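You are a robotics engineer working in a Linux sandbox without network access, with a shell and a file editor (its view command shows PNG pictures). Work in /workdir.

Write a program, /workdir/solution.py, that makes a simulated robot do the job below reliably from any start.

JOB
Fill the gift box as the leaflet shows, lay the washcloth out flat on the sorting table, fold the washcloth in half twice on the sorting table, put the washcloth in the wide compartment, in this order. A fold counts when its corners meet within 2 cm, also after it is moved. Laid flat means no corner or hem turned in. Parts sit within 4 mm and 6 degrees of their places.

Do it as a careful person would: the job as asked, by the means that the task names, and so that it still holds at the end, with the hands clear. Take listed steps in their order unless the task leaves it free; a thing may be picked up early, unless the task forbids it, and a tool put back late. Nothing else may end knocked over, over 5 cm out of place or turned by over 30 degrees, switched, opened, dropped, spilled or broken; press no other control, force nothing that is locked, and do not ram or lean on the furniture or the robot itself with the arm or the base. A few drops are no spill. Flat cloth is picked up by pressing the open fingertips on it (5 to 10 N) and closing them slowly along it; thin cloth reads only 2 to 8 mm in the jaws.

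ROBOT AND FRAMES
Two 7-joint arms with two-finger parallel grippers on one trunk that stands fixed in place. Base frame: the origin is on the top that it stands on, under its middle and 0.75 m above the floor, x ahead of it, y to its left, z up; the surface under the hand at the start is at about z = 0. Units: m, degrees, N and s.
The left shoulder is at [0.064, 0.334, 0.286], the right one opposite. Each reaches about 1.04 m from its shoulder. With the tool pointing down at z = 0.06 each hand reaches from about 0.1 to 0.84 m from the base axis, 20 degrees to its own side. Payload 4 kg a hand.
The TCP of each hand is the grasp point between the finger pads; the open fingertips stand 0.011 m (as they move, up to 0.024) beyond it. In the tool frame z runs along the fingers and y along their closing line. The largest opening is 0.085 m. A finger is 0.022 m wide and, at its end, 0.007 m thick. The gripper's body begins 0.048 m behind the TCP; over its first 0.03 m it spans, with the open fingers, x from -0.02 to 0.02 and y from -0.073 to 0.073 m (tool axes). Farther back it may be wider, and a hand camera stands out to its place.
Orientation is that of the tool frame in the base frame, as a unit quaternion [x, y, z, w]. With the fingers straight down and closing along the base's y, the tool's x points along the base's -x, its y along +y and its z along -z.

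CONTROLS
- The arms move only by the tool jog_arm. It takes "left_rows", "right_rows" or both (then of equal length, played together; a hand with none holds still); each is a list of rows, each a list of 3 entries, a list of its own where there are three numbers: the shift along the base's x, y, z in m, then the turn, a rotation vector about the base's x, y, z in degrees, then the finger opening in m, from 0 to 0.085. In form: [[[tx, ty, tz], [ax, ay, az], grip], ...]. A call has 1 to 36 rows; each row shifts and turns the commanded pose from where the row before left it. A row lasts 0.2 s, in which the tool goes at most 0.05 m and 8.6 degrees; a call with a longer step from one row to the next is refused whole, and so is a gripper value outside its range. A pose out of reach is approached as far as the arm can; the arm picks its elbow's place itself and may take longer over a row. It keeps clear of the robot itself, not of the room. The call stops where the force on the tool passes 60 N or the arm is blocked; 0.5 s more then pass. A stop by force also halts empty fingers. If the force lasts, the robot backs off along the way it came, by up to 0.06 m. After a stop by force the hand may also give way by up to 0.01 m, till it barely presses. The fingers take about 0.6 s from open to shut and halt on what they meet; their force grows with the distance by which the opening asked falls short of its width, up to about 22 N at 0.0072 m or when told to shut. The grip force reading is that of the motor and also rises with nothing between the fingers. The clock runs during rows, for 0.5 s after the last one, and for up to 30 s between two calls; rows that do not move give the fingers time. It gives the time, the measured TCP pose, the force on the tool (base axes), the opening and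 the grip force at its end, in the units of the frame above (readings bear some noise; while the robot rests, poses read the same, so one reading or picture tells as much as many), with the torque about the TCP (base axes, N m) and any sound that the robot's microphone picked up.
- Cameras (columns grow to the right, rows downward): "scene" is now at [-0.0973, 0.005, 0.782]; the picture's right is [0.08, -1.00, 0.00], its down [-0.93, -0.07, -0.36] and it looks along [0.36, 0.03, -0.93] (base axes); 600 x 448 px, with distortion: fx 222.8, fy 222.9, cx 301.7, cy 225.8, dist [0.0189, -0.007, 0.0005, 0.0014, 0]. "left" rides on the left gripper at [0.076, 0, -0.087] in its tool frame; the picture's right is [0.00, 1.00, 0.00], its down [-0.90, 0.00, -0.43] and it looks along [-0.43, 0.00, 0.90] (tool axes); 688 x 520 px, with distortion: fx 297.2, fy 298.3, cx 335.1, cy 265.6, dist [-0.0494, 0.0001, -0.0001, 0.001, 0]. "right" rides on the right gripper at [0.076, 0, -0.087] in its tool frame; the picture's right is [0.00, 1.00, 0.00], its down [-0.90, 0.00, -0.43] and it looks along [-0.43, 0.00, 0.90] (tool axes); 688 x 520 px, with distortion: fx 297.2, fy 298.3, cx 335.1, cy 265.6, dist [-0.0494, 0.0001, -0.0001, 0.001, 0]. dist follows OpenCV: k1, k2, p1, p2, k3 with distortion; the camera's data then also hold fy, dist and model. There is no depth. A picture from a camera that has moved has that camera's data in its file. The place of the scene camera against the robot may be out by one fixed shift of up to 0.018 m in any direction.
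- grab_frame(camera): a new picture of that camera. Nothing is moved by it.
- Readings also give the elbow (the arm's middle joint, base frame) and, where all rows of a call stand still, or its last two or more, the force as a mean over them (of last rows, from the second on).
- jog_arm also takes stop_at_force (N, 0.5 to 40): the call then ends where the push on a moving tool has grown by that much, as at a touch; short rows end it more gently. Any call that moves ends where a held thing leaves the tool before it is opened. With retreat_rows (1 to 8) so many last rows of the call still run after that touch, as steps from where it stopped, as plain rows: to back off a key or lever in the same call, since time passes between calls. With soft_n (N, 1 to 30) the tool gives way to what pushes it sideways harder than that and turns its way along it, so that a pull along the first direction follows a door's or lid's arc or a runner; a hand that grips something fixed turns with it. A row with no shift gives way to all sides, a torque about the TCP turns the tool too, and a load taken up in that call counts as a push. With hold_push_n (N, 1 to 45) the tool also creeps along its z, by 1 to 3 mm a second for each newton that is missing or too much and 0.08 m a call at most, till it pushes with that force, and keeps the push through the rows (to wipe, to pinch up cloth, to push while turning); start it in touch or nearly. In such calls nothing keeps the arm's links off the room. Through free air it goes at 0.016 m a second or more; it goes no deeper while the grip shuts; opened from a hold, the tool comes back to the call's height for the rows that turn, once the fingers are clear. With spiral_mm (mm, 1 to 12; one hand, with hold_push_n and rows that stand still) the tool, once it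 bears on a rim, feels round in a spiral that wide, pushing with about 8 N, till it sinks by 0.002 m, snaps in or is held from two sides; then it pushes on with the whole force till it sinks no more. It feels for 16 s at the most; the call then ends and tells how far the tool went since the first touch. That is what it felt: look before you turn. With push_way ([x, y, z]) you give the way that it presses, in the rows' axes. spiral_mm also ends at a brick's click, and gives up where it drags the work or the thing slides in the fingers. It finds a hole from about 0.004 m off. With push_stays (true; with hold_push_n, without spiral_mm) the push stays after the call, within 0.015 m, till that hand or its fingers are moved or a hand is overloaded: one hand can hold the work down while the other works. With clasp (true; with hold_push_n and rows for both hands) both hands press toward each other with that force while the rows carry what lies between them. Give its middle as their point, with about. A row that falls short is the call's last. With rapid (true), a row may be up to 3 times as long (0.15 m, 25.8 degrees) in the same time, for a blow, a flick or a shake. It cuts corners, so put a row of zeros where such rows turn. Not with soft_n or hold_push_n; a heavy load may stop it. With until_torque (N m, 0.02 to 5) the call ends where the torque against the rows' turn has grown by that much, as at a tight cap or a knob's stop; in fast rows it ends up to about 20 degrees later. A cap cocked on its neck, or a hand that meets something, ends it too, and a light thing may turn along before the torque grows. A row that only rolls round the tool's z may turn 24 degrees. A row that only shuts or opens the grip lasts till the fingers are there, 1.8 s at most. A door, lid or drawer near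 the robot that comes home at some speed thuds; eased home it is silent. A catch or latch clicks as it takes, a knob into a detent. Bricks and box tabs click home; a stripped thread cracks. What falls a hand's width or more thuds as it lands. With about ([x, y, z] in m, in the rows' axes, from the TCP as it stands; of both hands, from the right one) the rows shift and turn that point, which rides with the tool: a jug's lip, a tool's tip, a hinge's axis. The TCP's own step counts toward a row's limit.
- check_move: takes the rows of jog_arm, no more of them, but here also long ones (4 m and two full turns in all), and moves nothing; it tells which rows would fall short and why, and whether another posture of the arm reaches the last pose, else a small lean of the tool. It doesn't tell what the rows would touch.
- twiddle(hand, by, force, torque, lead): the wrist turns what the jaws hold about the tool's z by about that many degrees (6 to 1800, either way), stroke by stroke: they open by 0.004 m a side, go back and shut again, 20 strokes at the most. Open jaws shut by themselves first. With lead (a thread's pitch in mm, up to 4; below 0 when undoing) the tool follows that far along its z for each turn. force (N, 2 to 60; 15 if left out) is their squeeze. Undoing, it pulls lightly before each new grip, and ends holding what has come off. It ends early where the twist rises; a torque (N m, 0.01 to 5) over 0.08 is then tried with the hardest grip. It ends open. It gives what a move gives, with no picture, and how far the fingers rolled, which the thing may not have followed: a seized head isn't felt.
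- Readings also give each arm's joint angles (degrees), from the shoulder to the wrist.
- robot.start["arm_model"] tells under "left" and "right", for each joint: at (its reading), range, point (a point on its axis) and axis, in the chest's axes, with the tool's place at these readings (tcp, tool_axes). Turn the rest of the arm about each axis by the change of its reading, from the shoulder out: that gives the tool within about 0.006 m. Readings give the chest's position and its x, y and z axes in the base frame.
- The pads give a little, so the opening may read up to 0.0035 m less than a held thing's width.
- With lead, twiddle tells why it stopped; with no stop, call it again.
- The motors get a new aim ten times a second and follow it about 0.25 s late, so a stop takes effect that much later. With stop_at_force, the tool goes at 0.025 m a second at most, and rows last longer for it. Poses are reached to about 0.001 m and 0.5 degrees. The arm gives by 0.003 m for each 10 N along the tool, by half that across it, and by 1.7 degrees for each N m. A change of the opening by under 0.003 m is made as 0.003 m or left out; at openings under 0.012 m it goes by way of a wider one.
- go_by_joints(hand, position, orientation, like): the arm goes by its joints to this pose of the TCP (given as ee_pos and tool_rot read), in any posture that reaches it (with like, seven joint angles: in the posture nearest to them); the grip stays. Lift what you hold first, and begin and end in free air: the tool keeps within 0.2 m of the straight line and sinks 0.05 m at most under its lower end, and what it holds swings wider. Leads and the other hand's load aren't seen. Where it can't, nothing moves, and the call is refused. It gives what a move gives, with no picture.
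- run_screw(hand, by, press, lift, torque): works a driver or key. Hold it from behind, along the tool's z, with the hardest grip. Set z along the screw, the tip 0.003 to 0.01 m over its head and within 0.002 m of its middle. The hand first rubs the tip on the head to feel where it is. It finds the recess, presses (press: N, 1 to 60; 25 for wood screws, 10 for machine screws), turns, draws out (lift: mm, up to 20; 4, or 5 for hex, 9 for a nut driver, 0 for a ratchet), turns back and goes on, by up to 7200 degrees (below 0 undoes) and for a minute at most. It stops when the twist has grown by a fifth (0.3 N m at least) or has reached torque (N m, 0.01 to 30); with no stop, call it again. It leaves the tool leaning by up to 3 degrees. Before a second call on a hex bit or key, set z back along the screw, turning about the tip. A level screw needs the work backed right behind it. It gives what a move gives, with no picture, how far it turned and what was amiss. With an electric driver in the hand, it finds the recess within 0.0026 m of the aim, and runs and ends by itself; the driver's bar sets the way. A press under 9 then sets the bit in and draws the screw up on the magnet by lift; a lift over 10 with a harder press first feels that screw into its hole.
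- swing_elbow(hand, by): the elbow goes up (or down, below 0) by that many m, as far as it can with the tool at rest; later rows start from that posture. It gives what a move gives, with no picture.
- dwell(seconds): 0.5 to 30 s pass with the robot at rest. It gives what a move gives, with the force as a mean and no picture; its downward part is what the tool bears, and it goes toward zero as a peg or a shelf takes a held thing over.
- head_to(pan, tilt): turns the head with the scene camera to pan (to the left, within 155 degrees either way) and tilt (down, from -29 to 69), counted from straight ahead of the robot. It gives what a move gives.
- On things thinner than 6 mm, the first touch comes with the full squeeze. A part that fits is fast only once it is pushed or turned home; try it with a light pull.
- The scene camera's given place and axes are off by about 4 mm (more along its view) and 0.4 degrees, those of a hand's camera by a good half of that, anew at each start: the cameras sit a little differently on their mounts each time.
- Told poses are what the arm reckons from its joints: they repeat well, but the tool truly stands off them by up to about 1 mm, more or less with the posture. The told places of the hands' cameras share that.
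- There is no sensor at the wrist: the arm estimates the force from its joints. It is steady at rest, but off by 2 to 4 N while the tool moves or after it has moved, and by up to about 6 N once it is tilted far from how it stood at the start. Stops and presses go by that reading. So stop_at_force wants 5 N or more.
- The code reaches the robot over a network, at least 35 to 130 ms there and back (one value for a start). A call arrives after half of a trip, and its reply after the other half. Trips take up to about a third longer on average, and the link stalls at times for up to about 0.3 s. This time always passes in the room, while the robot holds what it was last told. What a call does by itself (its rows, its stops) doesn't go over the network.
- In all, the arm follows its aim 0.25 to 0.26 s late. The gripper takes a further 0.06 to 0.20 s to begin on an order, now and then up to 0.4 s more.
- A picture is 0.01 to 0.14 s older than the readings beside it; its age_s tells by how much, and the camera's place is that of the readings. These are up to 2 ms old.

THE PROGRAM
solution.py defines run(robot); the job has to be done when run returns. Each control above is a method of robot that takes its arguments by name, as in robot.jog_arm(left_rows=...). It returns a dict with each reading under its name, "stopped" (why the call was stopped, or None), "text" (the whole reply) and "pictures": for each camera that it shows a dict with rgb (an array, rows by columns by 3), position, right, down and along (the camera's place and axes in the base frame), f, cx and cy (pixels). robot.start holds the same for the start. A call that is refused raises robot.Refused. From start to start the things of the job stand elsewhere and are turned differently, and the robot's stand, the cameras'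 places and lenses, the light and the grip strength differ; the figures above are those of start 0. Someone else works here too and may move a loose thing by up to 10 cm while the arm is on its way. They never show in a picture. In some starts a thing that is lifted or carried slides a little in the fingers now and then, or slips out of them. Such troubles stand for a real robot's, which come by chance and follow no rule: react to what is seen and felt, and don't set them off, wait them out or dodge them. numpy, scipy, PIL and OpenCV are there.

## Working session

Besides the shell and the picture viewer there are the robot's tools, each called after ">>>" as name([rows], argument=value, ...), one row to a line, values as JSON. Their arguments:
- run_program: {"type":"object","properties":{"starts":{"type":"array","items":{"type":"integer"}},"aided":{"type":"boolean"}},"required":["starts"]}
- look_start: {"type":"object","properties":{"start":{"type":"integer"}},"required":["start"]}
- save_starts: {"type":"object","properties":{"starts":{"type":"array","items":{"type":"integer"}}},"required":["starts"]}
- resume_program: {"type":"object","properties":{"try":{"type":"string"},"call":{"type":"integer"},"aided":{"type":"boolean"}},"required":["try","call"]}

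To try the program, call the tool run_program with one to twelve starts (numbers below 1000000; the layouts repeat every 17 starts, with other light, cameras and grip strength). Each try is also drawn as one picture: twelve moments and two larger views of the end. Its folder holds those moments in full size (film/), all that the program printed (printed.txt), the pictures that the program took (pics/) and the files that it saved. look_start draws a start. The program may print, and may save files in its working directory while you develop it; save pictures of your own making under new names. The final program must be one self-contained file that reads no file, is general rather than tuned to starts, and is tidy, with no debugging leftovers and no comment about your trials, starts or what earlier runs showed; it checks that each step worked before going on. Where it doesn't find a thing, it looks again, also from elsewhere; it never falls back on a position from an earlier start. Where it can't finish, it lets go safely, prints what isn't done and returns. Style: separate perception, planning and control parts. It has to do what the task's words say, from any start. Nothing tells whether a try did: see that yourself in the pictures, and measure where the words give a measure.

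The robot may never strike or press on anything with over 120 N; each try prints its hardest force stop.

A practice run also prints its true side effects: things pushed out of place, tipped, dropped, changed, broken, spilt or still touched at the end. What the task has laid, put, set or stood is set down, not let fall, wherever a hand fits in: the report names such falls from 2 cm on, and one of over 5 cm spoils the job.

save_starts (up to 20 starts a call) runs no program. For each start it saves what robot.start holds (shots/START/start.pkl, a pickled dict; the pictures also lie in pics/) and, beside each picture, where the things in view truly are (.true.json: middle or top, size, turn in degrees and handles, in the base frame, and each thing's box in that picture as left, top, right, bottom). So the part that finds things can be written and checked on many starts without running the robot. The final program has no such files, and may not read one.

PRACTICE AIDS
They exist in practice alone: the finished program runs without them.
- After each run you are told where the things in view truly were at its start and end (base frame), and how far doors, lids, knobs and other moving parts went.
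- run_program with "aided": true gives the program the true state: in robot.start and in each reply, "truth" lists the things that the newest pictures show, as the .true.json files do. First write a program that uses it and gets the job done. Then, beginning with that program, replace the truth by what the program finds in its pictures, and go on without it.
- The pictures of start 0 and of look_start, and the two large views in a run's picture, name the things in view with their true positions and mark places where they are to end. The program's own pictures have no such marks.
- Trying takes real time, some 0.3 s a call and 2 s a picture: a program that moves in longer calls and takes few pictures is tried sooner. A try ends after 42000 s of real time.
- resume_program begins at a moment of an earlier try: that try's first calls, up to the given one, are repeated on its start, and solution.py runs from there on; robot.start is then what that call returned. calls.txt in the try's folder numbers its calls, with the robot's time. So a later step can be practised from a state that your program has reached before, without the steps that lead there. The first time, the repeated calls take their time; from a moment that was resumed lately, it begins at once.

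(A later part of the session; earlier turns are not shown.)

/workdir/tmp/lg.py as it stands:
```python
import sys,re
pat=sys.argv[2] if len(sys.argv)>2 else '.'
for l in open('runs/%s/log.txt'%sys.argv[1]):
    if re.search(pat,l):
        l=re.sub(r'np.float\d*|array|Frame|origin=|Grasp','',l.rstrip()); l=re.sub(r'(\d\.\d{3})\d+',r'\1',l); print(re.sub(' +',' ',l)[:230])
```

>>> run_program(starts=[1040,1041,1042,1043,1044,1045,1046,1047], aided=true)

```text
start 1040: the program ran to its end; ended at 304 s after 173 calls; force stops 0; side effects: none; picture: runs/173_start1040/film.png
truly, at the start (base frame, m): long strip middle [0.495, -0.481, 0.028], turned -45.0 degrees; short strip middle [0.424, -0.551, 0.028], turned -45.0 degrees; short strip middle [0.46, -0.516, 0.028], turned -45.0 degrees; pink jar middle [0.383, -0.597, 0.04], turned -7.0 degrees; yellow jar middle [0.367, -0.757, 0.038], turned -60.0 degrees; green jar middle [0.33, -0.544, 0.04], turned -32.0 degrees; purple jar middle [0.276, -0.598, 0.04], turned -107.0 degrees; orange jar middle [0.436, -0.65, 0.04], turned 18.0 degrees; blue jar middle [0.329, -0.651, 0.04], turned -82.0 degrees; washcloth middle [-0.035, -0.178, 0.021], its own corners [[0.001, -0.212, 0.003], [-0.044, -0.108, 0.005], [-0.097, -0.195, 0.03], [-0.029, -0.287, 0.003]], 28% lying open; sorting table top [0.292, -0.189, 0.0], turned -45.0 degrees; wide compartment top [0.295, -0.381, 0.01], turned -45.0 degrees; gift leaflet middle [0.433, -0.083, 0.133], turned -54.0 degrees; gift box middle [0.257, -0.419, 0.031], turned -45.0 degrees; gift board middle [0.336, -0.498, 0.01], turned -45.0 degrees
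truly, at the end (base frame, m): long strip middle [0.196, -0.481, 0.03], turned -45.0 degrees; short strip middle [0.176, -0.461, 0.03], turned 46.0 degrees; short strip middle [0.217, -0.501, 0.03], turned -135.0 degrees; pink jar middle [0.383, -0.597, 0.04], turned -7.0 degrees; yellow jar middle [0.367, -0.757, 0.038], turned -60.0 degrees; green jar middle [0.216, -0.462, 0.044], turned -33.0 degrees; purple jar middle [0.294, -0.381, 0.033], turned 136.0 degrees; orange jar middle [0.436, -0.65, 0.04], turned 18.0 degrees; blue jar middle [0.175, -0.421, 0.044], turned -67.0 degrees; washcloth middle [-0.035, -0.178, 0.021], its own corners [[0.001, -0.212, 0.003], [-0.044, -0.108, 0.005], [-0.097, -0.195, 0.03], [-0.029, -0.287, 0.003]], 28% lying open; sorting table top [0.292, -0.189, 0.0], turned -45.0 degrees; wide compartment top [0.295, -0.381, 0.01], turned -45.0 degrees; teal t-shirt middle [0.536, -0.788, 0.037], its own corners (two of the hem, then the upper outer ends) [[0.592, -0.845, 0.002], [0.532, -0.801, 0.001], [0.567, -0.688, 0.001], [0.515, -0.885, 0.001]], the middle of its top edge [0.486, -0.72, 0.005], 19% lying open; gift leaflet middle [0.433, -0.083, 0.133], turned -54.0 degrees; gift board middle [0.336, -0.498, 0.01], turned -45.0 degrees; gift box middle [0.258, -0.419, 0.031], turned -45.0 degrees
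let go at 2.38
  failed purple jar t 221.5 [([0.137, -0.102, 0.029], 7.0, 90)]
it has fallen over where the hand does not get at it
  failed purple jar t 269.0 [([-0.001, 0.052, 0.033], 181.0, 90)]
the purple jar is not in sight
  failed purple jar t 288.0 [([-0.001, 0.052, 0.033], 181.0, 90)]
the purple jar is not in sight
  failed purple jar t 304.1 [([-0.001, 0.052, 0.033], 181.0, 90)]

start 1041: the program ran to its end; ended at 258 s after 249 calls; force stops 0; side effects: none; picture: runs/173_start1041/film.png
truly, at the start (base frame, m): long strip middle [0.495, -0.481, 0.028], turned -45.0 degrees; short strip middle [0.424, -0.551, 0.028], turned -45.0 degrees; short strip middle [0.46, -0.516, 0.028], turned -45.0 degrees; pink jar middle [0.383, -0.597, 0.04], turned -7.0 degrees; yellow jar middle [0.382, -0.704, 0.04], turned -57.0 degrees; green jar middle [0.33, -0.544, 0.04], turned -32.0 degrees; purple jar middle [0.255, -0.609, 0.04], turned -39.0 degrees; orange jar middle [0.436, -0.65, 0.04], turned 18.0 degrees; blue jar middle [0.329, -0.651, 0.04], turned -82.0 degrees; washcloth middle [0.009, -0.158, 0.021], its own corners [[0.045, -0.189, 0.003], [-0.006, -0.085, 0.007], [-0.056, -0.184, 0.033], [0.035, -0.26, 0.003]], 28% lying open; sorting table top [0.292, -0.189, 0.0], turned -45.0 degrees; wide compartment top [0.295, -0.381, 0.01], turned -45.0 degrees; gift leaflet middle [0.394, -0.052, 0.133], turned -59.0 degrees; teal t-shirt middle [0.536, -0.788, 0.037], its own corners (two of the hem, then the upper outer ends) [[0.592, -0.845, 0.002], [0.532, -0.801, 0.001], [0.567, -0.688, 0.001], [0.515, -0.885, 0.001]], the middle of its top edge [0.486, -0.72, 0.005], 19% lying open; gift board middle [0.336, -0.498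, 0.01], turned -45.0 degrees
truly, at the end (base frame, m): long strip middle [0.195, -0.481, 0.03], turned -45.0 degrees; short strip middle [0.424, -0.55, 0.028], turned -45.0 degrees; short strip middle [0.46, -0.516, 0.028], turned -45.0 degrees; pink jar middle [0.383, -0.597, 0.04], turned -7.0 degrees; yellow jar middle [0.382, -0.704, 0.04], turned -57.0 degrees; green jar middle [0.33, -0.544, 0.04], turned -32.0 degrees; purple jar middle [0.255, -0.609, 0.04], turned -39.0 degrees; orange jar middle [0.436, -0.65, 0.04], turned 18.0 degrees; blue jar middle [0.329, -0.651, 0.04], turned -82.0 degrees; washcloth middle [0.009, -0.158, 0.021], its own corners [[0.045, -0.189, 0.003], [-0.006, -0.085, 0.007], [-0.056, -0.184, 0.033], [0.035, -0.26, 0.003]], 28% lying open; sorting table top [0.292, -0.189, 0.0], turned -45.0 degrees; wide compartment top [0.295, -0.381, 0.01], turned -45.0 degrees; gift board middle [0.336, -0.498, 0.01], turned -45.0 degrees; gift box middle [0.257, -0.419, 0.031], turned -45.0 degrees; teal t-shirt middle [0.536, -0.788, 0.037], its own corners (two of the hem, then the upper outer ends) [[0.592, -0.845, 0.002], [0.532, -0.801, 0.001], [0.567, -0.688, 0.001], [0.515, -0.885, 0.001]], the middle of its top edge [0.486, -0.72, 0.005], 19% lying open; gift leaflet middle [0.394, -0.052, 0.133], turned -59.0 degrees
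stopped in row 4 (right hand): the held thing left the tool; the comma
  failed long strip t 45.9 [([0.213, 0.126, 0.028], 0.0, 0)]
the right arm fell short
  failed short strip t 162.8 [([0.213, 0.026, 0.028], 0.0, 0), ([0.213, 0.075, 0.028], 0.0, 0)]
the right arm fell short
  failed short strip t 194.4 [([0.213, 0.026, 0.028], 0.0, 0), ([0.213, 0.075, 0.028], 0.0, 0)]
the right arm fell short
  failed short strip t 225.7 [([0.213, 0.026, 0.028], 0.0, 0), ([0.213, 0.075, 0.028], 0.0, 0)]
the right arm fell short
  failed short strip t 257.5 [([0.211, 0.026, 0.028], 0.0, 0), ([0.213, 0.075, 0.028], 0.0, 0)]

start 1042: the program ran to its end; ended at 425 s after 273 calls; force stops 0; side effects: none; picture: runs/173_start1042/film.png
truly, at the start (base frame, m): long strip middle [0.566, -0.481, 0.028], turned -45.0 degrees; short strip middle [0.495, -0.552, 0.028], turned -45.0 degrees; short strip middle [0.53, -0.516, 0.028], turned -45.0 degrees; pink jar middle [0.453, -0.598, 0.04], turned -7.0 degrees; yellow jar middle [0.438, -0.725, 0.04], turned 116.0 degrees; green jar middle [0.4, -0.544, 0.04], turned -32.0 degrees; purple jar middle [0.346, -0.598, 0.04], turned -107.0 degrees; orange jar middle [0.506, -0.651, 0.04], turned 18.0 degrees; blue jar middle [0.4, -0.651, 0.04], turned -82.0 degrees; washcloth middle [0.15, -0.116, 0.02], its own corners [[0.182, -0.159, 0.003], [0.171, -0.043, 0.003], [0.082, -0.111, 0.027], [0.125, -0.224, 0.003]], 32% lying open; sorting table top [0.362, -0.189, 0.0], turned -45.0 degrees; wide compartment top [0.365, -0.381, 0.01], turned -45.0 degrees; gift leaflet middle [0.398, -0.02, 0.133], turned -28.0 degrees; gift board middle [0.407, -0.499, 0.01], turned -45.0 degrees; gift box middle [0.327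, -0.419, 0.031], turned -45.0 degrees; teal t-shirt middle [0.606, -0.788, 0.037], its own corners (two of the hem, then the upper outer ends) [[0.662, -0.845, 0.002], [0.602, -0.801, 0.001], [0.638, -0.688, 0.001], [0.586, -0.885, 0.001]], the middle of its top edge [0.556, -0.72, 0.005], 19% lying open
truly, at the end (base frame, m): long strip middle [0.266, -0.482, 0.03], turned -45.0 degrees; short strip middle [0.245, -0.461, 0.03], turned -135.0 degrees; short strip middle [0.287, -0.502, 0.03], turned -138.0 degrees; pink jar middle [0.285, -0.463, 0.043], turned -8.0 degrees; yellow jar middle [0.327, -0.503, 0.043], turned 85.0 degrees; green jar middle [0.205, -0.461, 0.043], turned -33.0 degrees; purple jar middle [0.244, -0.423, 0.043], turned -107.0 degrees; orange jar middle [0.287, -0.542, 0.043], turned 13.0 degrees; blue jar middle [0.247, -0.502, 0.043], turned -78.0 degrees; washcloth middle [0.15, -0.116, 0.02], its own corners [[0.182, -0.159, 0.003], [0.171, -0.043, 0.003], [0.082, -0.111, 0.027], [0.125, -0.224, 0.003]], 32% lying open; sorting table top [0.362, -0.189, 0.0], turned -45.0 degrees; wide compartment top [0.365, -0.382, 0.01], turned -45.0 degrees; gift box middle [0.327, -0.42, 0.031], turned -45.0 degrees; gift board middle [0.407, -0.499, 0.01], turned -45.0 degrees; gift leaflet middle [0.398, -0.02, 0.133], turned -28.0 degrees
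let go at 3.78
  failed yellow jar t 212.0 [([0.058, -0.06, 0.044], 130.0, 0)]
packed
let go at 1.26
  failed blue jar t 293.6 [([0.199, -0.113, 0.04], -33.0, 0)]
packed
let go at 1.59
  failed orange jar t 348.1 [([0.255, -0.048, 0.04], 60.0, 0)]
packed
mended [True, True]

start 1043: the program ran to its end; ended at 369 s after 225 calls; force stops 0; side effects: none; picture: runs/173_start1043/film.png
truly, at the start (base frame, m): long strip middle [0.566, -0.481, 0.028], turned -45.0 degrees; short strip middle [0.495, -0.551, 0.028], turned -45.0 degrees; short strip middle [0.531, -0.516, 0.028], turned -45.0 degrees; pink jar middle [0.453, -0.597, 0.04], turned -7.0 degrees; yellow jar middle [0.468, -0.716, 0.04], turned 130.0 degrees; green jar middle [0.4, -0.544, 0.04], turned -32.0 degrees; purple jar middle [0.347, -0.598, 0.04], turned -107.0 degrees; orange jar middle [0.507, -0.65, 0.04], turned 18.0 degrees; blue jar middle [0.4, -0.651, 0.04], turned -82.0 degrees; washcloth middle [0.132, -0.18, 0.022], its own corners [[0.159, -0.218, 0.003], [0.134, -0.101, 0.007], [0.063, -0.196, 0.032], [0.135, -0.285, 0.003]], 27% lying open; sorting table top [0.362, -0.189, 0.0], turned -45.0 degrees; wide compartment top [0.365, -0.381, 0.01], turned -45.0 degrees; gift leaflet middle [0.423, -0.079, 0.133], turned -38.0 degrees; gift box middle [0.328, -0.419, 0.031], turned -45.0 degrees; gift board middle [0.407, -0.498, 0.01], turned -45.0 degrees
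truly, at the end (base frame, m): long strip middle [0.266, -0.48, 0.03], turned -45.0 degrees; short strip middle [0.246, -0.46, 0.03], turned -135.0 degrees; short strip middle [0.287, -0.501, 0.03], turned -135.0 degrees; pink jar middle [0.245, -0.42, 0.044], turned -8.0 degrees; yellow jar middle [0.325, -0.501, 0.044], turned 136.0 degrees; green jar middle [0.391, -0.597, 0.04], turned 102.0 degrees; purple jar middle [0.285, -0.462, 0.044], turned -107.0 degrees; orange jar middle [0.507, -0.65, 0.04], turned 18.0 degrees; blue jar middle [0.4, -0.651, 0.04], turned -82.0 degrees; washcloth middle [0.132, -0.18, 0.022], its own corners [[0.159, -0.218, 0.003], [0.134, -0.101, 0.007], [0.063, -0.196, 0.032], [0.135, -0.285, 0.003]], 27% lying open; sorting table top [0.362, -0.189, 0.0], turned -45.0 degrees; wide compartment top [0.366, -0.381, 0.01], turned -45.0 degrees; gift board middle [0.407, -0.498, 0.01], turned -45.0 degrees; gift box middle [0.328, -0.418, 0.031], turned -45.0 degrees; teal t-shirt middle [0.607, -0.788, 0.037], its own corners (two of the hem, then the upper outer ends) [[0.662, -0.845, 0.002], [0.603, -0.801, 0.001], [0.638, -0.688, 0.001], [0.586, -0.885, 0.001]], the middle of its top edge [0.557, -0.72, 0.005], 19% lying open; gift leaflet middle [0.423, -0.079, 0.133], turned -38.0 degrees
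let go at 1.26
  failed yellow jar t 213.0 [([0.292, -0.11, 0.04], 178.0, 0)]
it has been moved
  failed yellow jar t 227.6 [([0.257, -0.083, 0.04], 181.0, 0)]
packed
let go at 2.40
  failed green jar t 278.1 [([0.171, -0.084, 0.04], 147.0, 180)]
it is not in the fingers
  failed green jar t 296.8 [([0.17, -0.083, 0.04], 147.0, 180)]
it is not in the fingers
  failed green jar t 320.8 [([0.171, -0.082, 0.04], 147.0, 180)]
it is not in the fingers
  failed green jar t 368.7 [([0.171, -0.082, 0.04], 147.0, 180)]

start 1044: the program ran to its end; ended at 360 s after 209 calls; force stops 0; side effects: gift jar yellow on the floor; picture: runs/173_start1044/film.png
truly, at the start (base frame, m): long strip middle [0.566, -0.481, 0.028], turned -45.0 degrees; short strip middle [0.495, -0.551, 0.028], turned -45.0 degrees; short strip middle [0.531, -0.516, 0.028], turned -45.0 degrees; pink jar middle [0.453, -0.597, 0.04], turned -7.0 degrees; yellow jar middle [0.448, -0.744, 0.04], turned 92.0 degrees; green jar middle [0.4, -0.544, 0.04], turned -32.0 degrees; purple jar middle [0.347, -0.598, 0.04], turned -107.0 degrees; orange jar middle [0.52, -0.681, 0.04], turned 13.0 degrees; blue jar middle [0.4, -0.651, 0.04], turned -82.0 degrees; washcloth middle [0.102, -0.163, 0.021], its own corners [[0.138, -0.197, 0.003], [0.088, -0.089, 0.007], [0.032, -0.189, 0.031], [0.129, -0.264, 0.003]], 28% lying open; sorting table top [0.362, -0.189, 0.0], turned -45.0 degrees; wide compartment top [0.365, -0.381, 0.01], turned -45.0 degrees; gift leaflet middle [0.497, -0.071, 0.133], turned -33.0 degrees; gift box middle [0.328, -0.419, 0.031], turned -45.0 degrees; gift board middle [0.407, -0.498, 0.01], turned -45.0 degrees
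truly, at the end (base frame, m): long strip middle [0.266, -0.48, 0.03], turned -45.0 degrees; short strip middle [0.245, -0.46, 0.03], turned -135.0 degrees; short strip middle [0.286, -0.501, 0.03], turned -135.0 degrees; pink jar middle [0.326, -0.503, 0.044], turned 47.0 degrees; yellow jar middle [0.287, -1.097, -0.727], turned -9.0 degrees; green jar middle [0.246, -0.421, 0.044], turned -36.0 degrees; purple jar middle [0.366, -0.606, 0.04], turned -106.0 degrees; orange jar middle [0.285, -0.46, 0.044], turned 13.0 degrees; blue jar middle [0.4, -0.651, 0.04], turned -82.0 degrees; washcloth middle [0.102, -0.163, 0.021], its own corners [[0.138, -0.197, 0.003], [0.088, -0.089, 0.007], [0.032, -0.189, 0.031], [0.129, -0.264, 0.003]], 28% lying open; sorting table top [0.362, -0.189, 0.0], turned -45.0 degrees; wide compartment top [0.367, -0.381, 0.01], turned -45.0 degrees; teal t-shirt middle [0.607, -0.788, 0.037], its own corners (two of the hem, then the upper outer ends) [[0.662, -0.845, 0.002], [0.603, -0.801, 0.001], [0.638, -0.688, 0.001], [0.586, -0.885, 0.001]], the middle of its top edge [0.557, -0.72, 0.005], 19% lying open; gift leaflet middle [0.497, -0.071, 0.133], turned -33.0 degrees; gift board middle [0.407, -0.498, 0.01], turned -45.0 degrees; gift box middle [0.329, -0.418, 0.031], turned -45.0 degrees
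let go at 3.73
  failed green jar t 157.3 [([-0.03, -0.07, 0.083], 9.0, 0)]
packed
let go at 2.72
  failed pink jar t 245.8 [([0.141, -0.06, 0.04], 32.0, 0)]
packed
let go at 3.19
  failed yellow jar t 307.7 [([0.453, -0.514, -0.726], 43.0, 91)]
the yellow jar is not in sight
  failed yellow jar t 324.9 [([0.45, -0.51, -0.727], 36.0, 90)]
the yellow jar is not in sight
  failed yellow jar t 343.3 [([0.45, -0.51, -0.727], 36.0, 90)]
the yellow jar is not in sight
  failed yellow jar t 359.5 [([0.45, -0.51, -0.727], 36.0, 90)]

start 1045: the program ran to its end; ended at 439 s after 235 calls; force stops 0; side effects: none; picture: runs/173_start1045/film.png
truly, at the start (base frame, m): long strip middle [0.566, -0.481, 0.028], turned -45.0 degrees; short strip middle [0.495, -0.551, 0.028], turned -45.0 degrees; short strip middle [0.531, -0.516, 0.028], turned -45.0 degrees; pink jar middle [0.453, -0.597, 0.04], turned -7.0 degrees; yellow jar middle [0.453, -0.704, 0.04], turned -57.0 degrees; green jar middle [0.4, -0.544, 0.04], turned -32.0 degrees; purple jar middle [0.347, -0.598, 0.04], turned -107.0 degrees; orange jar middle [0.507, -0.65, 0.04], turned 18.0 degrees; blue jar middle [0.4, -0.651, 0.04], turned -82.0 degrees; washcloth middle [0.035, -0.143, 0.021], its own corners [[0.072, -0.173, 0.003], [0.021, -0.069, 0.006], [-0.032, -0.168, 0.031], [0.06, -0.244, 0.003]], 29% lying open; sorting table top [0.362, -0.189, 0.0], turned -45.0 degrees; wide compartment top [0.365, -0.381, 0.01], turned -45.0 degrees; gift leaflet middle [0.406, -0.056, 0.133], turned -34.0 degrees; gift board middle [0.407, -0.498, 0.01], turned -45.0 degrees
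truly, at the end (base frame, m): long strip middle [0.264, -0.481, 0.03], turned -45.0 degrees; short strip middle [0.244, -0.461, 0.03], turned -134.0 degrees; short strip middle [0.285, -0.501, 0.03], turned -145.0 degrees; pink jar middle [0.453, -0.597, 0.04], turned -7.0 degrees; green jar middle [0.4, -0.544, 0.04], turned -32.0 degrees; purple jar middle [0.347, -0.598, 0.04], turned -107.0 degrees; orange jar middle [0.276, -0.467, 0.065], turned 50.0 degrees; washcloth middle [0.035, -0.143, 0.021], its own corners [[0.072, -0.173, 0.003], [0.021, -0.069, 0.006], [-0.032, -0.168, 0.031], [0.06, -0.244, 0.003]], 29% lying open; sorting table top [0.362, -0.189, 0.0], turned -45.0 degrees; wide compartment top [0.365, -0.382, 0.01], turned -45.0 degrees; gift box middle [0.327, -0.419, 0.031], turned -45.0 degrees; gift board middle [0.407, -0.498, 0.01], turned -45.0 degrees; gift leaflet middle [0.406, -0.056, 0.133], turned -34.0 degrees
stopped in row 4 (right hand): the held thing left the tool; the comma
  failed short strip t 84.5 [([0.209, 0.024, 0.028], 0.0, 0), ([0.213, 0.074, 0.028], 0.0, 0)]
stopped in row 4 (right hand): the held thing left the tool; the comma
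  failed short strip t 187.1 [([-0.029, -0.088, 0.03], -90.0, 0), ([0.216, 0.075, 0.028], 0.0, 0)]
let go at 3.60
  failed orange jar t 299.6 [([-0.002, -0.071, 0.065], 95.0, 56)]
the orange jar is not in sight
  failed orange jar t 340.6 [([-0.002, -0.071, 0.065], 95.0, 56)]
the orange jar is not in sight
  failed orange jar t 388.8 [([-0.002, -0.071, 0.065], 95.0, 56)]
the orange jar is not in sight
  failed orange jar t 438.4 [([-0.002, -0.071, 0.065], 95.0, 56)]

start 1046: the program ran to its end; ended at 529 s after 315 calls; force stops 0; side effects: none; picture: runs/173_start1046/film.png
truly, at the start (base frame, m): long strip middle [0.566, -0.481, 0.028], turned -45.0 degrees; short strip middle [0.495, -0.551, 0.028], turned -45.0 degrees; short strip middle [0.531, -0.516, 0.028], turned -45.0 degrees; pink jar middle [0.453, -0.597, 0.04], turned -7.0 degrees; yellow jar middle [0.484, -0.734, 0.038], turned 150.0 degrees; green jar middle [0.4, -0.544, 0.04], turned -32.0 degrees; purple jar middle [0.347, -0.598, 0.04], turned -107.0 degrees; orange jar middle [0.507, -0.65, 0.04], turned 18.0 degrees; blue jar middle [0.4, -0.651, 0.04], turned -82.0 degrees; washcloth middle [0.15, -0.12, 0.019], its own corners [[0.178, -0.162, 0.003], [0.169, -0.047, 0.003], [0.058, -0.013, 0.023], [0.115, -0.224, 0.003]], 36% lying open; sorting table top [0.362, -0.189, 0.0], turned -45.0 degrees; wide compartment top [0.365, -0.381, 0.01], turned -45.0 degrees; gift leaflet middle [0.383, -0.046, 0.133], turned -49.0 degrees; gift board middle [0.407, -0.498, 0.01], turned -45.0 degrees; gift box middle [0.328, -0.419, 0.031], turned -45.0 degrees
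truly, at the end (base frame, m): long strip middle [0.265, -0.482, 0.03], turned -45.0 degrees; short strip middle [0.244, -0.461, 0.03], turned -135.0 degrees; short strip middle [0.285, -0.502, 0.03], turned -136.0 degrees; pink jar middle [0.287, -0.539, 0.043], turned 101.0 degrees; yellow jar middle [0.283, -0.462, 0.043], turned 171.0 degrees; green jar middle [0.325, -0.504, 0.043], turned -33.0 degrees; purple jar middle [0.241, -0.422, 0.043], turned -107.0 degrees; orange jar middle [0.246, -0.5, 0.043], turned -5.0 degrees; blue jar middle [0.204, -0.46, 0.043], turned -83.0 degrees; washcloth middle [0.15, -0.12, 0.019], its own corners [[0.178, -0.162, 0.003], [0.169, -0.047, 0.003], [0.058, -0.013, 0.023], [0.115, -0.224, 0.003]], 36% lying open; sorting table top [0.362, -0.189, 0.0], turned -45.0 degrees; wide compartment top [0.365, -0.382, 0.01], turned -45.0 degrees; gift box middle [0.327, -0.42, 0.031], turned -45.0 degrees; gift board middle [0.407, -0.499, 0.01], turned -45.0 degrees; gift leaflet middle [0.383, -0.046, 0.133], turned -49.0 degrees
let go at 1.20
  failed yellow jar t 218.7 [([0.013, 0.046, 0.044], 218.0, 0)]
packed
let go at 3.36
  failed orange jar t 331.4 [([0.202, -0.117, 0.029], 100.0, 90)]
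packed
let go at 1.67
  failed pink jar t 440.6 [([0.132, -0.054, 0.029], 111.0, 90)]
packed
mended [True, False]

start 1047: the program ran to its end; ended at 465 s after 291 calls; force stops 0; side effects: none; picture: runs/173_start1047/film.png
truly, at the start (base frame, m): long strip middle [0.566, -0.481, 0.028], turned -45.0 degrees; short strip middle [0.495, -0.551, 0.028], turned -45.0 degrees; short strip middle [0.531, -0.516, 0.028], turned -45.0 degrees; pink jar middle [0.453, -0.597, 0.04], turned -7.0 degrees; yellow jar middle [0.43, -0.751, 0.037], turned -131.0 degrees; green jar middle [0.401, -0.532, 0.04], turned 62.0 degrees; purple jar middle [0.347, -0.598, 0.04], turned -107.0 degrees; orange jar middle [0.525, -0.646, 0.04], turned -172.0 degrees; blue jar middle [0.4, -0.651, 0.04], turned -82.0 degrees; washcloth middle [0.131, -0.104, 0.022], its own corners [[0.163, -0.136, 0.003], [0.133, -0.027, 0.007], [0.06, -0.112, 0.032], [0.133, -0.212, 0.003]], 28% lying open; sorting table top [0.362, -0.189, 0.0], turned -45.0 degrees; wide compartment top [0.365, -0.381, 0.01], turned -45.0 degrees; gift leaflet middle [0.436, -0.08, 0.133], turned -58.0 degrees; gift box middle [0.328, -0.419, 0.031], turned -45.0 degrees; gift board middle [0.407, -0.498, 0.01], turned -45.0 degrees
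truly, at the end (base frame, m): long strip middle [0.266, -0.482, 0.03], turned -45.0 degrees; short strip middle [0.246, -0.462, 0.03], turned -135.0 degrees; short strip middle [0.287, -0.503, 0.03], turned -135.0 degrees; pink jar middle [0.288, -0.542, 0.043], turned -1.0 degrees; yellow jar middle [0.244, -0.422, 0.043], turned -125.0 degrees; green jar middle [0.284, -0.463, 0.043], turned 4.0 degrees; purple jar middle [0.326, -0.504, 0.043], turned -108.0 degrees; orange jar middle [0.247, -0.501, 0.043], turned -172.0 degrees; blue jar middle [0.206, -0.461, 0.043], turned -130.0 degrees; washcloth middle [0.131, -0.104, 0.022], its own corners [[0.163, -0.136, 0.003], [0.133, -0.027, 0.007], [0.06, -0.112, 0.032], [0.133, -0.212, 0.003]], 28% lying open; sorting table top [0.362, -0.189, 0.0], turned -45.0 degrees; wide compartment top [0.365, -0.382, 0.01], turned -45.0 degrees; gift box middle [0.328, -0.42, 0.031], turned -45.0 degrees; gift board middle [0.407, -0.499, 0.01], turned -45.0 degrees; gift leaflet middle [0.436, -0.08, 0.133], turned -58.0 degrees
truly, parts that move: right drawer of the table slides from 0 (shut) to 310 (open) mm: 0 at the start, 0 to 0 on the way, 0 at the end
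stopped in row 4 (right hand): the held thing left the tool; the comma
  failed short strip t 80.8 [([0.209, 0.024, 0.028], 0.0, 0), ([0.212, 0.074, 0.028], 0.0, 0)]
let go at 1.50
  failed yellow jar t 237.0 [([-0.006, 0.038, 0.044], -80.0, 0)]
packed
let go at 0.86
  failed green jar t 290.3 [([0.132, -0.027, 0.04], 109.0, 0)]
packed
let go at 2.59
  failed pink jar t 420.1 [([0.13, -0.086, 0.04], 29.0, 0)]
packed
mended [False, False]
```

```bash
cd /workdir && python3 tmp/lg.py 173_start1041 'short|elbow|fallen|slip|strip' | head -80
```

```text
[7] grasp long strip (along=0.0, depth=0.022, lean=8, width=0.003, wide=0.013) yaws 135 135 room 0.012 0.016
[11] fallen False (([ 0.500, -0.473, 0.007]), yaw=(-44.429), lean=([13.136, 13.353, 0. ])) 51 ((0.145), (0.508)) [([0.496, -0.48, 0.028], -45.0, 0)]
[11] fallen False (([ 0.470, -0.507, 0.047]), yaw=(-43.629), lean=([-23.068, -21.494, 0. ])) 33 ((0.710), (0.752)) [([0.496, -0.48, 0.028], -45.0, 0)]
[11] fallen False (([ 0.473, -0.499, 0.063]), yaw=(-45.550), lean=([-24.349, -24.642, 0. ])) 41 ((0.738), (0.722)) [([0.496, -0.48, 0.028], -45.0, 0)]
[11] fallen False (([ 0.495, -0.473, 0.018]), yaw=(-44.055), lean=([-37.136, -32.576, 0. ])) 46 ((0.549), (0.613)) [([0.496, -0.48, 0.028], -45.0, 0)]
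[11] fallen False (([ 0.504, -0.477, 0.009 ]), yaw=(-44.685), lean=([17.771, 16.637, 0. ])) 58 ((0.112), (0.465)) [([0.496, -0.48, 0.028], -45.0, 0)]
[11] fallen False (([ 0.497, -0.470, 0.042]), yaw=(-49.080), lean=([-4.823, 35.441, 0. ])) 38 ((0.241), (0.455)) [([0.496, -0.48, 0.028], -45.0, 0)]
[14] fallen False (([ 0.461, -0.514, 0.004]), yaw=(-33.620), lean=([-39.859, -25.233, 0. ])) 33 ((0.328), (0.374)) [([0.496, -0.48, 0.028], -45.0, 0)]
[14] fallen False (([ 0.420, -0.528, 0.028]), yaw=(-47.134), lean=([20.421, 10.542, 0. ])) 37 ((0.328), (0.974)) [([0.496, -0.48, 0.028], -45.0, 0)]
[14] fallen False (([ 0.438, -0.525 , 0.055]), yaw=(-47.917), lean=([13.855, 10.419, 0. ])) 31 ((0.489), (0.605)) [([0.496, -0.48, 0.028], -45.0, 0)]
[14] fallen False (([ 0.478 , -0.475, 0.036]), yaw=(-44.649), lean=([7.349, 7.042, 0. ])) 38 ((0.196), (0.259)) [([0.496, -0.48, 0.028], -45.0, 0)]
[14] fallen False (([ 0.473, -0.479, 0.031 ]), yaw=(-44.952), lean=([-20.060, -19.898, 0. ])) 48 ((0.338), (0.162)) [([0.496, -0.48, 0.028], -45.0, 0)]
[14] fallen False (([ 0.470, -0.484, 0.051]), yaw=(-45.089), lean=([10.612, 11.041, 0. ])) 48 ((0.213), (0.256)) [([0.496, -0.48, 0.028], -45.0, 0)]
[17] fallen False (([ 0.505, -0.479, 0.010]), yaw=(-45.027), lean=([14.310, 15.081, 0. ])) 60 ((0.143), (0.401)) [([0.496, -0.48, 0.028], -45.0, 0)]
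[17] fallen False (([ 0.498, -0.467, 0.026]), yaw=(-44.580), lean=([-19.982, -18.899, 0. ])) 53 ((0.132), (0.707)) [([0.496, -0.48, 0.028], -45.0, 0)]
[17] fallen False (([ 0.502, -0.467, 0.050]), yaw=(-44.848), lean=([28.151, 27.940, 0. ])) 48 ((0.252), (0.266)) [([0.496, -0.48, 0.028], -45.0, 0)]
[17] fallen False (([ 0.494, -0.474, 0.025]), yaw=(-44.967), lean=([-33.840, -36.298, 0. ])) 49 ((0.787), (0.728)) [([0.496, -0.48, 0.028], -45.0, 0)]
[17] fallen False (([ 0.495, -0.473, 0.040]), yaw=(-57.507), lean=([22.196, 39.087, 0. ])) 47 ((0.409), (0.601)) [([0.496, -0.48, 0.028], -45.0, 0)]
[17] fallen False (([ 0.487, -0.483, 0.055]), yaw=(-45.027), lean=([-0.865, -1.120, 0. ])) 44 ((0.514), (0.657)) [([0.496, -0.48, 0.028], -45.0, 0)]
[19] grasp long strip (along=0.0, depth=0.022, lean=8, width=0.003, wide=0.013) yaws 135 135 room 0.012 0.016
[23] grasp short strip (along=0.02, depth=0.010, lean=-28, width=0.003, wide=0.013) yaws 135 225 room 0.011 0.008
[23] jog right t 152.5 [0.576, -0.169, 0.144] goal [0.448, -0.233, 0.144] yaw 216/225 F [-0.3 1.8 1. ] op 0.002 the right arm fell short
[23] ['right hand out of reach, approached as far as the arm can: row 13 (row 13: joint 6, 7 at its end (1 is at the shoulder); short by 0.003 m and 3.0 degrees)']
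[25] jog right t 166.1 [0.683, 0.003, 0.264] goal [0.687, 0.01, 0.273] yaw 218/225 F [-0.6 0.2 -0.3] op 0.085 the right arm fell short
[25] ['right hand out of reach, approached as far as the arm can: row 13 (row 13: joint 6, 7 at its end (1 is at the shoulder); short by 0.012 m and 7.0 degrees)']
[25] elbow right 0.397 -> 0.397 [-54.8, 72.0, -119.0, 89.3, -107.0, -117.5, 175.4] [-54.9, 71.9, -119.0, 89.3, -107.0, -117.4, 175.3] [0.683, 0.003, 0.264]
[25] check: right hand would fall short: row 1 (row 1: joint 6, 7 at its end (1 is at the shoulder); short by 0.012 m and 7.0 degrees; another posture of the arm reaches the last pose)
[25] check: right hand would fall short: row 1, 2 (row 1: joint 6, 7 at its end (1 is at the shoulder); short by 0.032 m and 0.0 degrees; another posture of the arm reaches the last pose)
[25] check: right hand would fall short: row 1, 2, 3, 4 (row 1: joint 6, 7 at its end (1 is at the shoulder); short by 0.021 m and 0.0 degrees; another posture of the arm reaches the last pose)
[25] check: right hand would fall short: row 2, 3, 4 (row 2: joint 6, 7 at its end (1 is at the shoulder); short by 0.024 m and 0.0 degrees; another posture of the arm reaches the last pose)
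[25] check: right hand would fall short: row 1, 2 (row 1: joint 6, 7 at its end (1 is at the shoulder); short by 0.034 m and 0.0 degrees; another posture of the arm reaches the last pose)
[25] check: right hand would fall short: row 3, 4 (row 3: joint 6, 7 at its end (1 is at the shoulder); short by 0.017 m and 2.0 degrees; another posture of the arm reaches the last pose)
[25] check: right hand would fall short: row 4 (row 4: joint 6, 7 at its end (1 is at the shoulder); short by 0.037 m and 4.0 degrees; another posture of the arm reaches the last pose)
[25] check: right hand would fall short: row 1, 2, 3, 4 (row 1: joint 6, 7 at its end (1 is at the shoulder); short by 0.025 m and 0.0 degrees; another posture of the arm reaches the last pose)
[25] check: right hand would fall short: row 1, 2 (row 1: joint 6, 7 at its end (1 is at the shoulder); short by 0.034 m and 0.0 degrees; another posture of the arm reaches the last pose)
[25] check: right hand would fall short: row 3, 4 (row 3: joint 6, 7 at its end (1 is at the shoulder); short by 0.005 m and 1.0 degrees; another posture of the arm reaches the last pose)
[25] check: right hand would fall short: row 3, 4 (row 3: joint 6, 7 at its end (1 is at the shoulder); short by 0.016 m and 2.0 degrees; another posture of the arm reaches the last pose)
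[25] check: right hand would fall short: row 4 (row 4: joint 6, 7 at its end (1 is at the shoulder); short by 0.029 m and 3.0 degrees; another posture of the arm reaches the last pose)
[25] check: right hand would fall short: row 4 (row 4: joint 6, 7 at its end (1 is at the shoulder); short by 0.029 m and 4.0 degrees; another posture of the arm reaches the last pose)
[25] check: right hand would fall short: row 1, 2 (row 1: joint 6, 7 at its end (1 is at the shoulder); short by 0.029 m and 0.0 degrees; another posture of the arm reaches the last pose)
[25] check: right hand would fall short: row 3, 4 (row 3: joint 6, 7 at its end (1 is at the shoulder); short by 0.006 m and 1.0 degrees; another posture of the arm reaches the last pose)
[25] check: right hand would fall short: row 1, 2, 3, 4 (row 1: joint 6, 7 at its end (1 is at the shoulder); short by 0.011 m and 0.0 degrees; another posture of the arm reaches the last pose)
[25] check: right hand would fall short: row 1, 2 (row 1: joint 6, 7 at its end (1 is at the shoulder); short by 0.027 m and 0.0 degrees; another posture of the arm reaches the last pose)
[25] jog right t 168.7 [0.682, 0.003, 0.264] goal [0.687, 0.01, 0.273] yaw 218/225 F [-0.4 0.3 -0.4] op 0.085 the right arm fell short
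[25] ['right hand out of reach, approached as far as the arm can: row 1 (row 1: joint 6, 7 at its end (1 is at the shoulder); short by 0.012 m and 7.0 degrees)']
[26] jog right t 170.0 [0.682, -0.017, 0.231] goal [0.689, -0.1, 0.101] yaw 219/225 F [ 0.6 0.2 -0.4] op 0.085 the right arm fell short
[26] ['right hand out of reach, approached as far as the arm can: row 2 (row 2: joint 6, 7 at its end (1 is at the shoulder); short by 0.039 m and 2.0 degrees)']
[26] elbow right 0.421 -> 0.422 [-57.4, 76.6, -119.8, 94.2, -105.2, -117.5, 175.4] [-57.4, 76.6, -119.7, 94.2, -105.2, -117.5, 175.4] [0.682, -0.017, 0.231]
[26] check: right hand would fall short: row 1, 2, 3, 4 (row 1: joint 6, 7 at its end (1 is at the shoulder); short by 0.019 m and 1.0 degrees; another posture of the arm reaches the last pose)
[26] check: right hand would fall short: row 4, 5, 6, 7 (row 4: joint 6, 7 at its end (1 is at the shoulder); short by 0.033 m and 1.0 degrees; another posture of the arm reaches the last pose)
[26] check: right hand would fall short: row 5, 6, 7 (row 5: joint 6, 7 at its end (1 is at the shoulder); short by 0.007 m and 0.0 degrees; another posture of the arm reaches the last pose)
[26] check: right hand would fall short: row 4, 5, 6, 7 (row 4: joint 6, 7 at its end (1 is at the shoulder); short by 0.009 m and 1.0 degrees; another posture of the arm reaches the last pose)
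[26] check: right hand would fall short: row 1, 2, 5, 6, 7 (row 1: joint 6, 7 at its end (1 is at the shoulder); short by 0.032 m and 0.0 degrees; another posture of the arm reaches the last pose)
[26] check: right hand would fall short: row 6, 7 (row 6: joint 6, 7 at its end (1 is at the shoulder); short by 0.039 m and 2.0 degrees; another posture of the arm reaches the last pose)
[26] check: right hand would fall short: row 1, 2, 5, 6, 7 (row 1: joint 6, 7 at its end (1 is at the shoulder); short by 0.021 m and 0.0 degrees; another posture of the arm reaches the last pose)
[26] check: right hand would fall short: row 1, 2 (row 1: joint 6, 7 at its end (1 is at the shoulder); short by 0.034 m and 0.0 degrees; another posture of the arm reaches the last pose)
[26] check: right hand would fall short: row 5, 6, 7 (row 5: joint 6, 7 at its end (1 is at the shoulder); short by 0.037 m and 2.0 degrees; another posture of the arm reaches the last pose)
[26] check: right hand would fall short: row 5, 6, 7 (row 5: joint 6, 7 at its end (1 is at the shoulder); short by 0.006 m and 0.0 degrees; another posture of the arm reaches the last pose)
[26] check: right hand would fall short: row 1, 2, 4, 5, 6 (row 1: joint 6, 7 at its end (1 is at the shoulder); short by 0.025 m and 0.0 degrees; another posture of the arm reaches the last pose)
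[26] check: right hand would fall short: row 1, 2 (row 1: joint 6, 7 at its end (1 is at the shoulder); short by 0.034 m and 0.0 degrees; another posture of the arm reaches the last pose)
[26] check: right hand would fall short: row 5, 6 (row 5: joint 6, 7 at its end (1 is at the shoulder); short by 0.028 m and 1.0 degrees; another posture of the arm reaches the last pose)
[26] check: right hand would fall short: row 1, 2 (row 1: joint 6, 7 at its end (1 is at the shoulder); short by 0.029 m and 0.0 degrees; another posture of the arm reaches the last pose)
[26] check: right hand would fall short: row 4, 5, 6 (row 4: joint 6, 7 at its end (1 is at the shoulder); short by 0.011 m and 1.0 degrees; another posture of the arm reaches the last pose)
[26] check: right hand would fall short: row 1, 2, 3, 4, 5 (row 1: joint 6, 7 at its end (1 is at the shoulder); short by 0.019 m and 0.0 degrees; another posture of the arm reaches the last pose)
[26] check: right hand would fall short: row 1, 2 (row 1: joint 6, 7 at its end (1 is at the shoulder); short by 0.028 m and 0.0 degrees; another posture of the arm reaches the last pose)
[26] jog right t 172.6 [0.68, -0.027, 0.214] goal [0.689, -0.1, 0.101] yaw 220/225 F [0.3 0.8 0.2] op 0.085 the right arm fell short
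[26] ['right hand out of reach, approached as far as the arm can: row 1 (row 1: joint 6, 7 at its end (1 is at the shoulder); short by 0.019 m and 1.0 degrees)']
[27] grasp short strip (along=0.02, depth=0.010, lean=-28, width=0.003, wide=0.013) yaws 135 225 room 0.007 0.008
[27] jog right t 184.4 [0.574, -0.169, 0.145] goal [0.448, -0.234, 0.145] yaw 216/225 F [2.4 1.2 1.2] op 0.002 the right arm fell short
[27] ['right hand out of reach, approached as far as the arm can: row 14 (row 14: joint 6, 7 at its end (1 is at the shoulder); short by 0.007 m and 6.0 degrees)']
[29] jog right t 197.7 [0.683, 0.003, 0.264] goal [0.687, 0.01, 0.273] yaw 218/225 F [-0.1 1.4 -2.1] op 0.085 the right arm fell short
[29] ['right hand out of reach, approached as far as the arm can: row 13 (row 13: joint 6, 7 at its end (1 is at the shoulder); short by 0.013 m and 8.0 degrees)']
[29] elbow right 0.396 -> 0.396 [-54.8, 72.0, -118.9, 88.9, -107.2, -117.5, 175.4] [-54.8, 71.9, -118.9, 89.0, -107.2, -117.5, 175.4] [0.683, 0.003, 0.264]
[29] check: right hand would fall short: row 1 (row 1: joint 6, 7 at its end (1 is at the shoulder); short by 0.012 m and 7.0 degrees; another posture of the arm reaches the last pose)
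[29] check: right hand would fall short: row 1, 2 (row 1: joint 6, 7 at its end (1 is at the shoulder); short by 0.032 m and 0.0 degrees; another posture of the arm reaches the last pose)
[29] check: right hand would fall short: row 2, 3, 4 (row 2: joint 6, 7 at its end (1 is at the shoulder); short by 0.013 m and 1.0 degrees; another posture of the arm reaches the last pose)
[29] check: right hand would fall short: row 1, 2 (row 1: joint 6, 7 at its end (1 is at the shoulder); short by 0.034 m and 0.0 degrees; another posture of the arm reaches the last pose)
[29] check: right hand would fall short: row 1, 2, 3, 4 (row 1: joint 6, 7 at its end (1 is at the shoulder); short by 0.021 m and 0.0 degrees; another posture of the arm reaches the last pose)
[29] check: right hand would fall short: row 4 (row 4: joint 6, 7 at its end (1 is at the shoulder); short by 0.037 m and 4.0 degrees; another posture of the arm reaches the last pose)
[29] check: right hand would fall short: row 3, 4 (row 3: joint 6, 7 at its end (1 is at the shoulder); short by 0.017 m and 2.0 degrees; another posture of the arm reaches the last pose)Exception ignored on flushing sys.stdout:
BrokenPipeError: [Errno 32] Broken pipe
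```

```bash
cd /workdir && ls src* dev tmp | head -100; wc -l src/*.py
```

```text
dev:
base0.py
build.py
callof.sh
crop.py
data.py
layouts.py
lg.sh
mk.sh
mock.py
mont.py
run_box.py
run_cloth.py
run_flat.py
sub.py
sweep.py

src:
a_head.py
b_geometry.py
c_control.py
d_view.py
e_shapes.py
f_parts.py
h_cloth_seen.py
j_room.py
k_box_plan.py
k_cloth_plan.py
n_worker.py
o_box_job.py
p_cloth_job.py
y_debug.py
z_main.py

tmp:
a.png
a165.png
b.png
b1.png
c.png
c242.py
c242b.py
cal.py
cal_166_start272.pkl
cal_166_start273.pkl
cal_166_start282.pkl
count
crop.py
crop2.py
d_view_old.py
dec2.npy
dec2.py
e.py
e1.py
e10.py
e11.py
e2.py
e3.py
e4.py
e5.py
e6.py
e7.py
e8.py
e9.py
ed.py
edge.py
end147.py
f1.py
f2.py
far.py
fb.py
final.py
final_A.py
final_B.py
final_C.py
final_D.py
final_E.py
final_F.py
final_G.py
fit_arms.py
fs.py
g152.py
g159.py
g165.py
g2.py
g3.py
gap113.py
gapfit.py
gapset.py
head.py
jfit.py
jobs
joff.py
last.sh
lay17.py
lg.py
lib.py
lie.py
lie2.py
lyt.py
    45 src/a_head.py
   158 src/b_geometry.py
   197 src/c_control.py
   115 src/d_view.py
   152 src/e_shapes.py
   255 src/f_parts.py
   207 src/h_cloth_seen.py
   200 src/j_room.py
   278 src/k_box_plan.py
   372 src/k_cloth_plan.py
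   145 src/n_worker.py
   436 src/o_box_job.py
   423 src/p_cloth_job.py
    78 src/y_debug.py
    21 src/z_main.py
  3082 total
```

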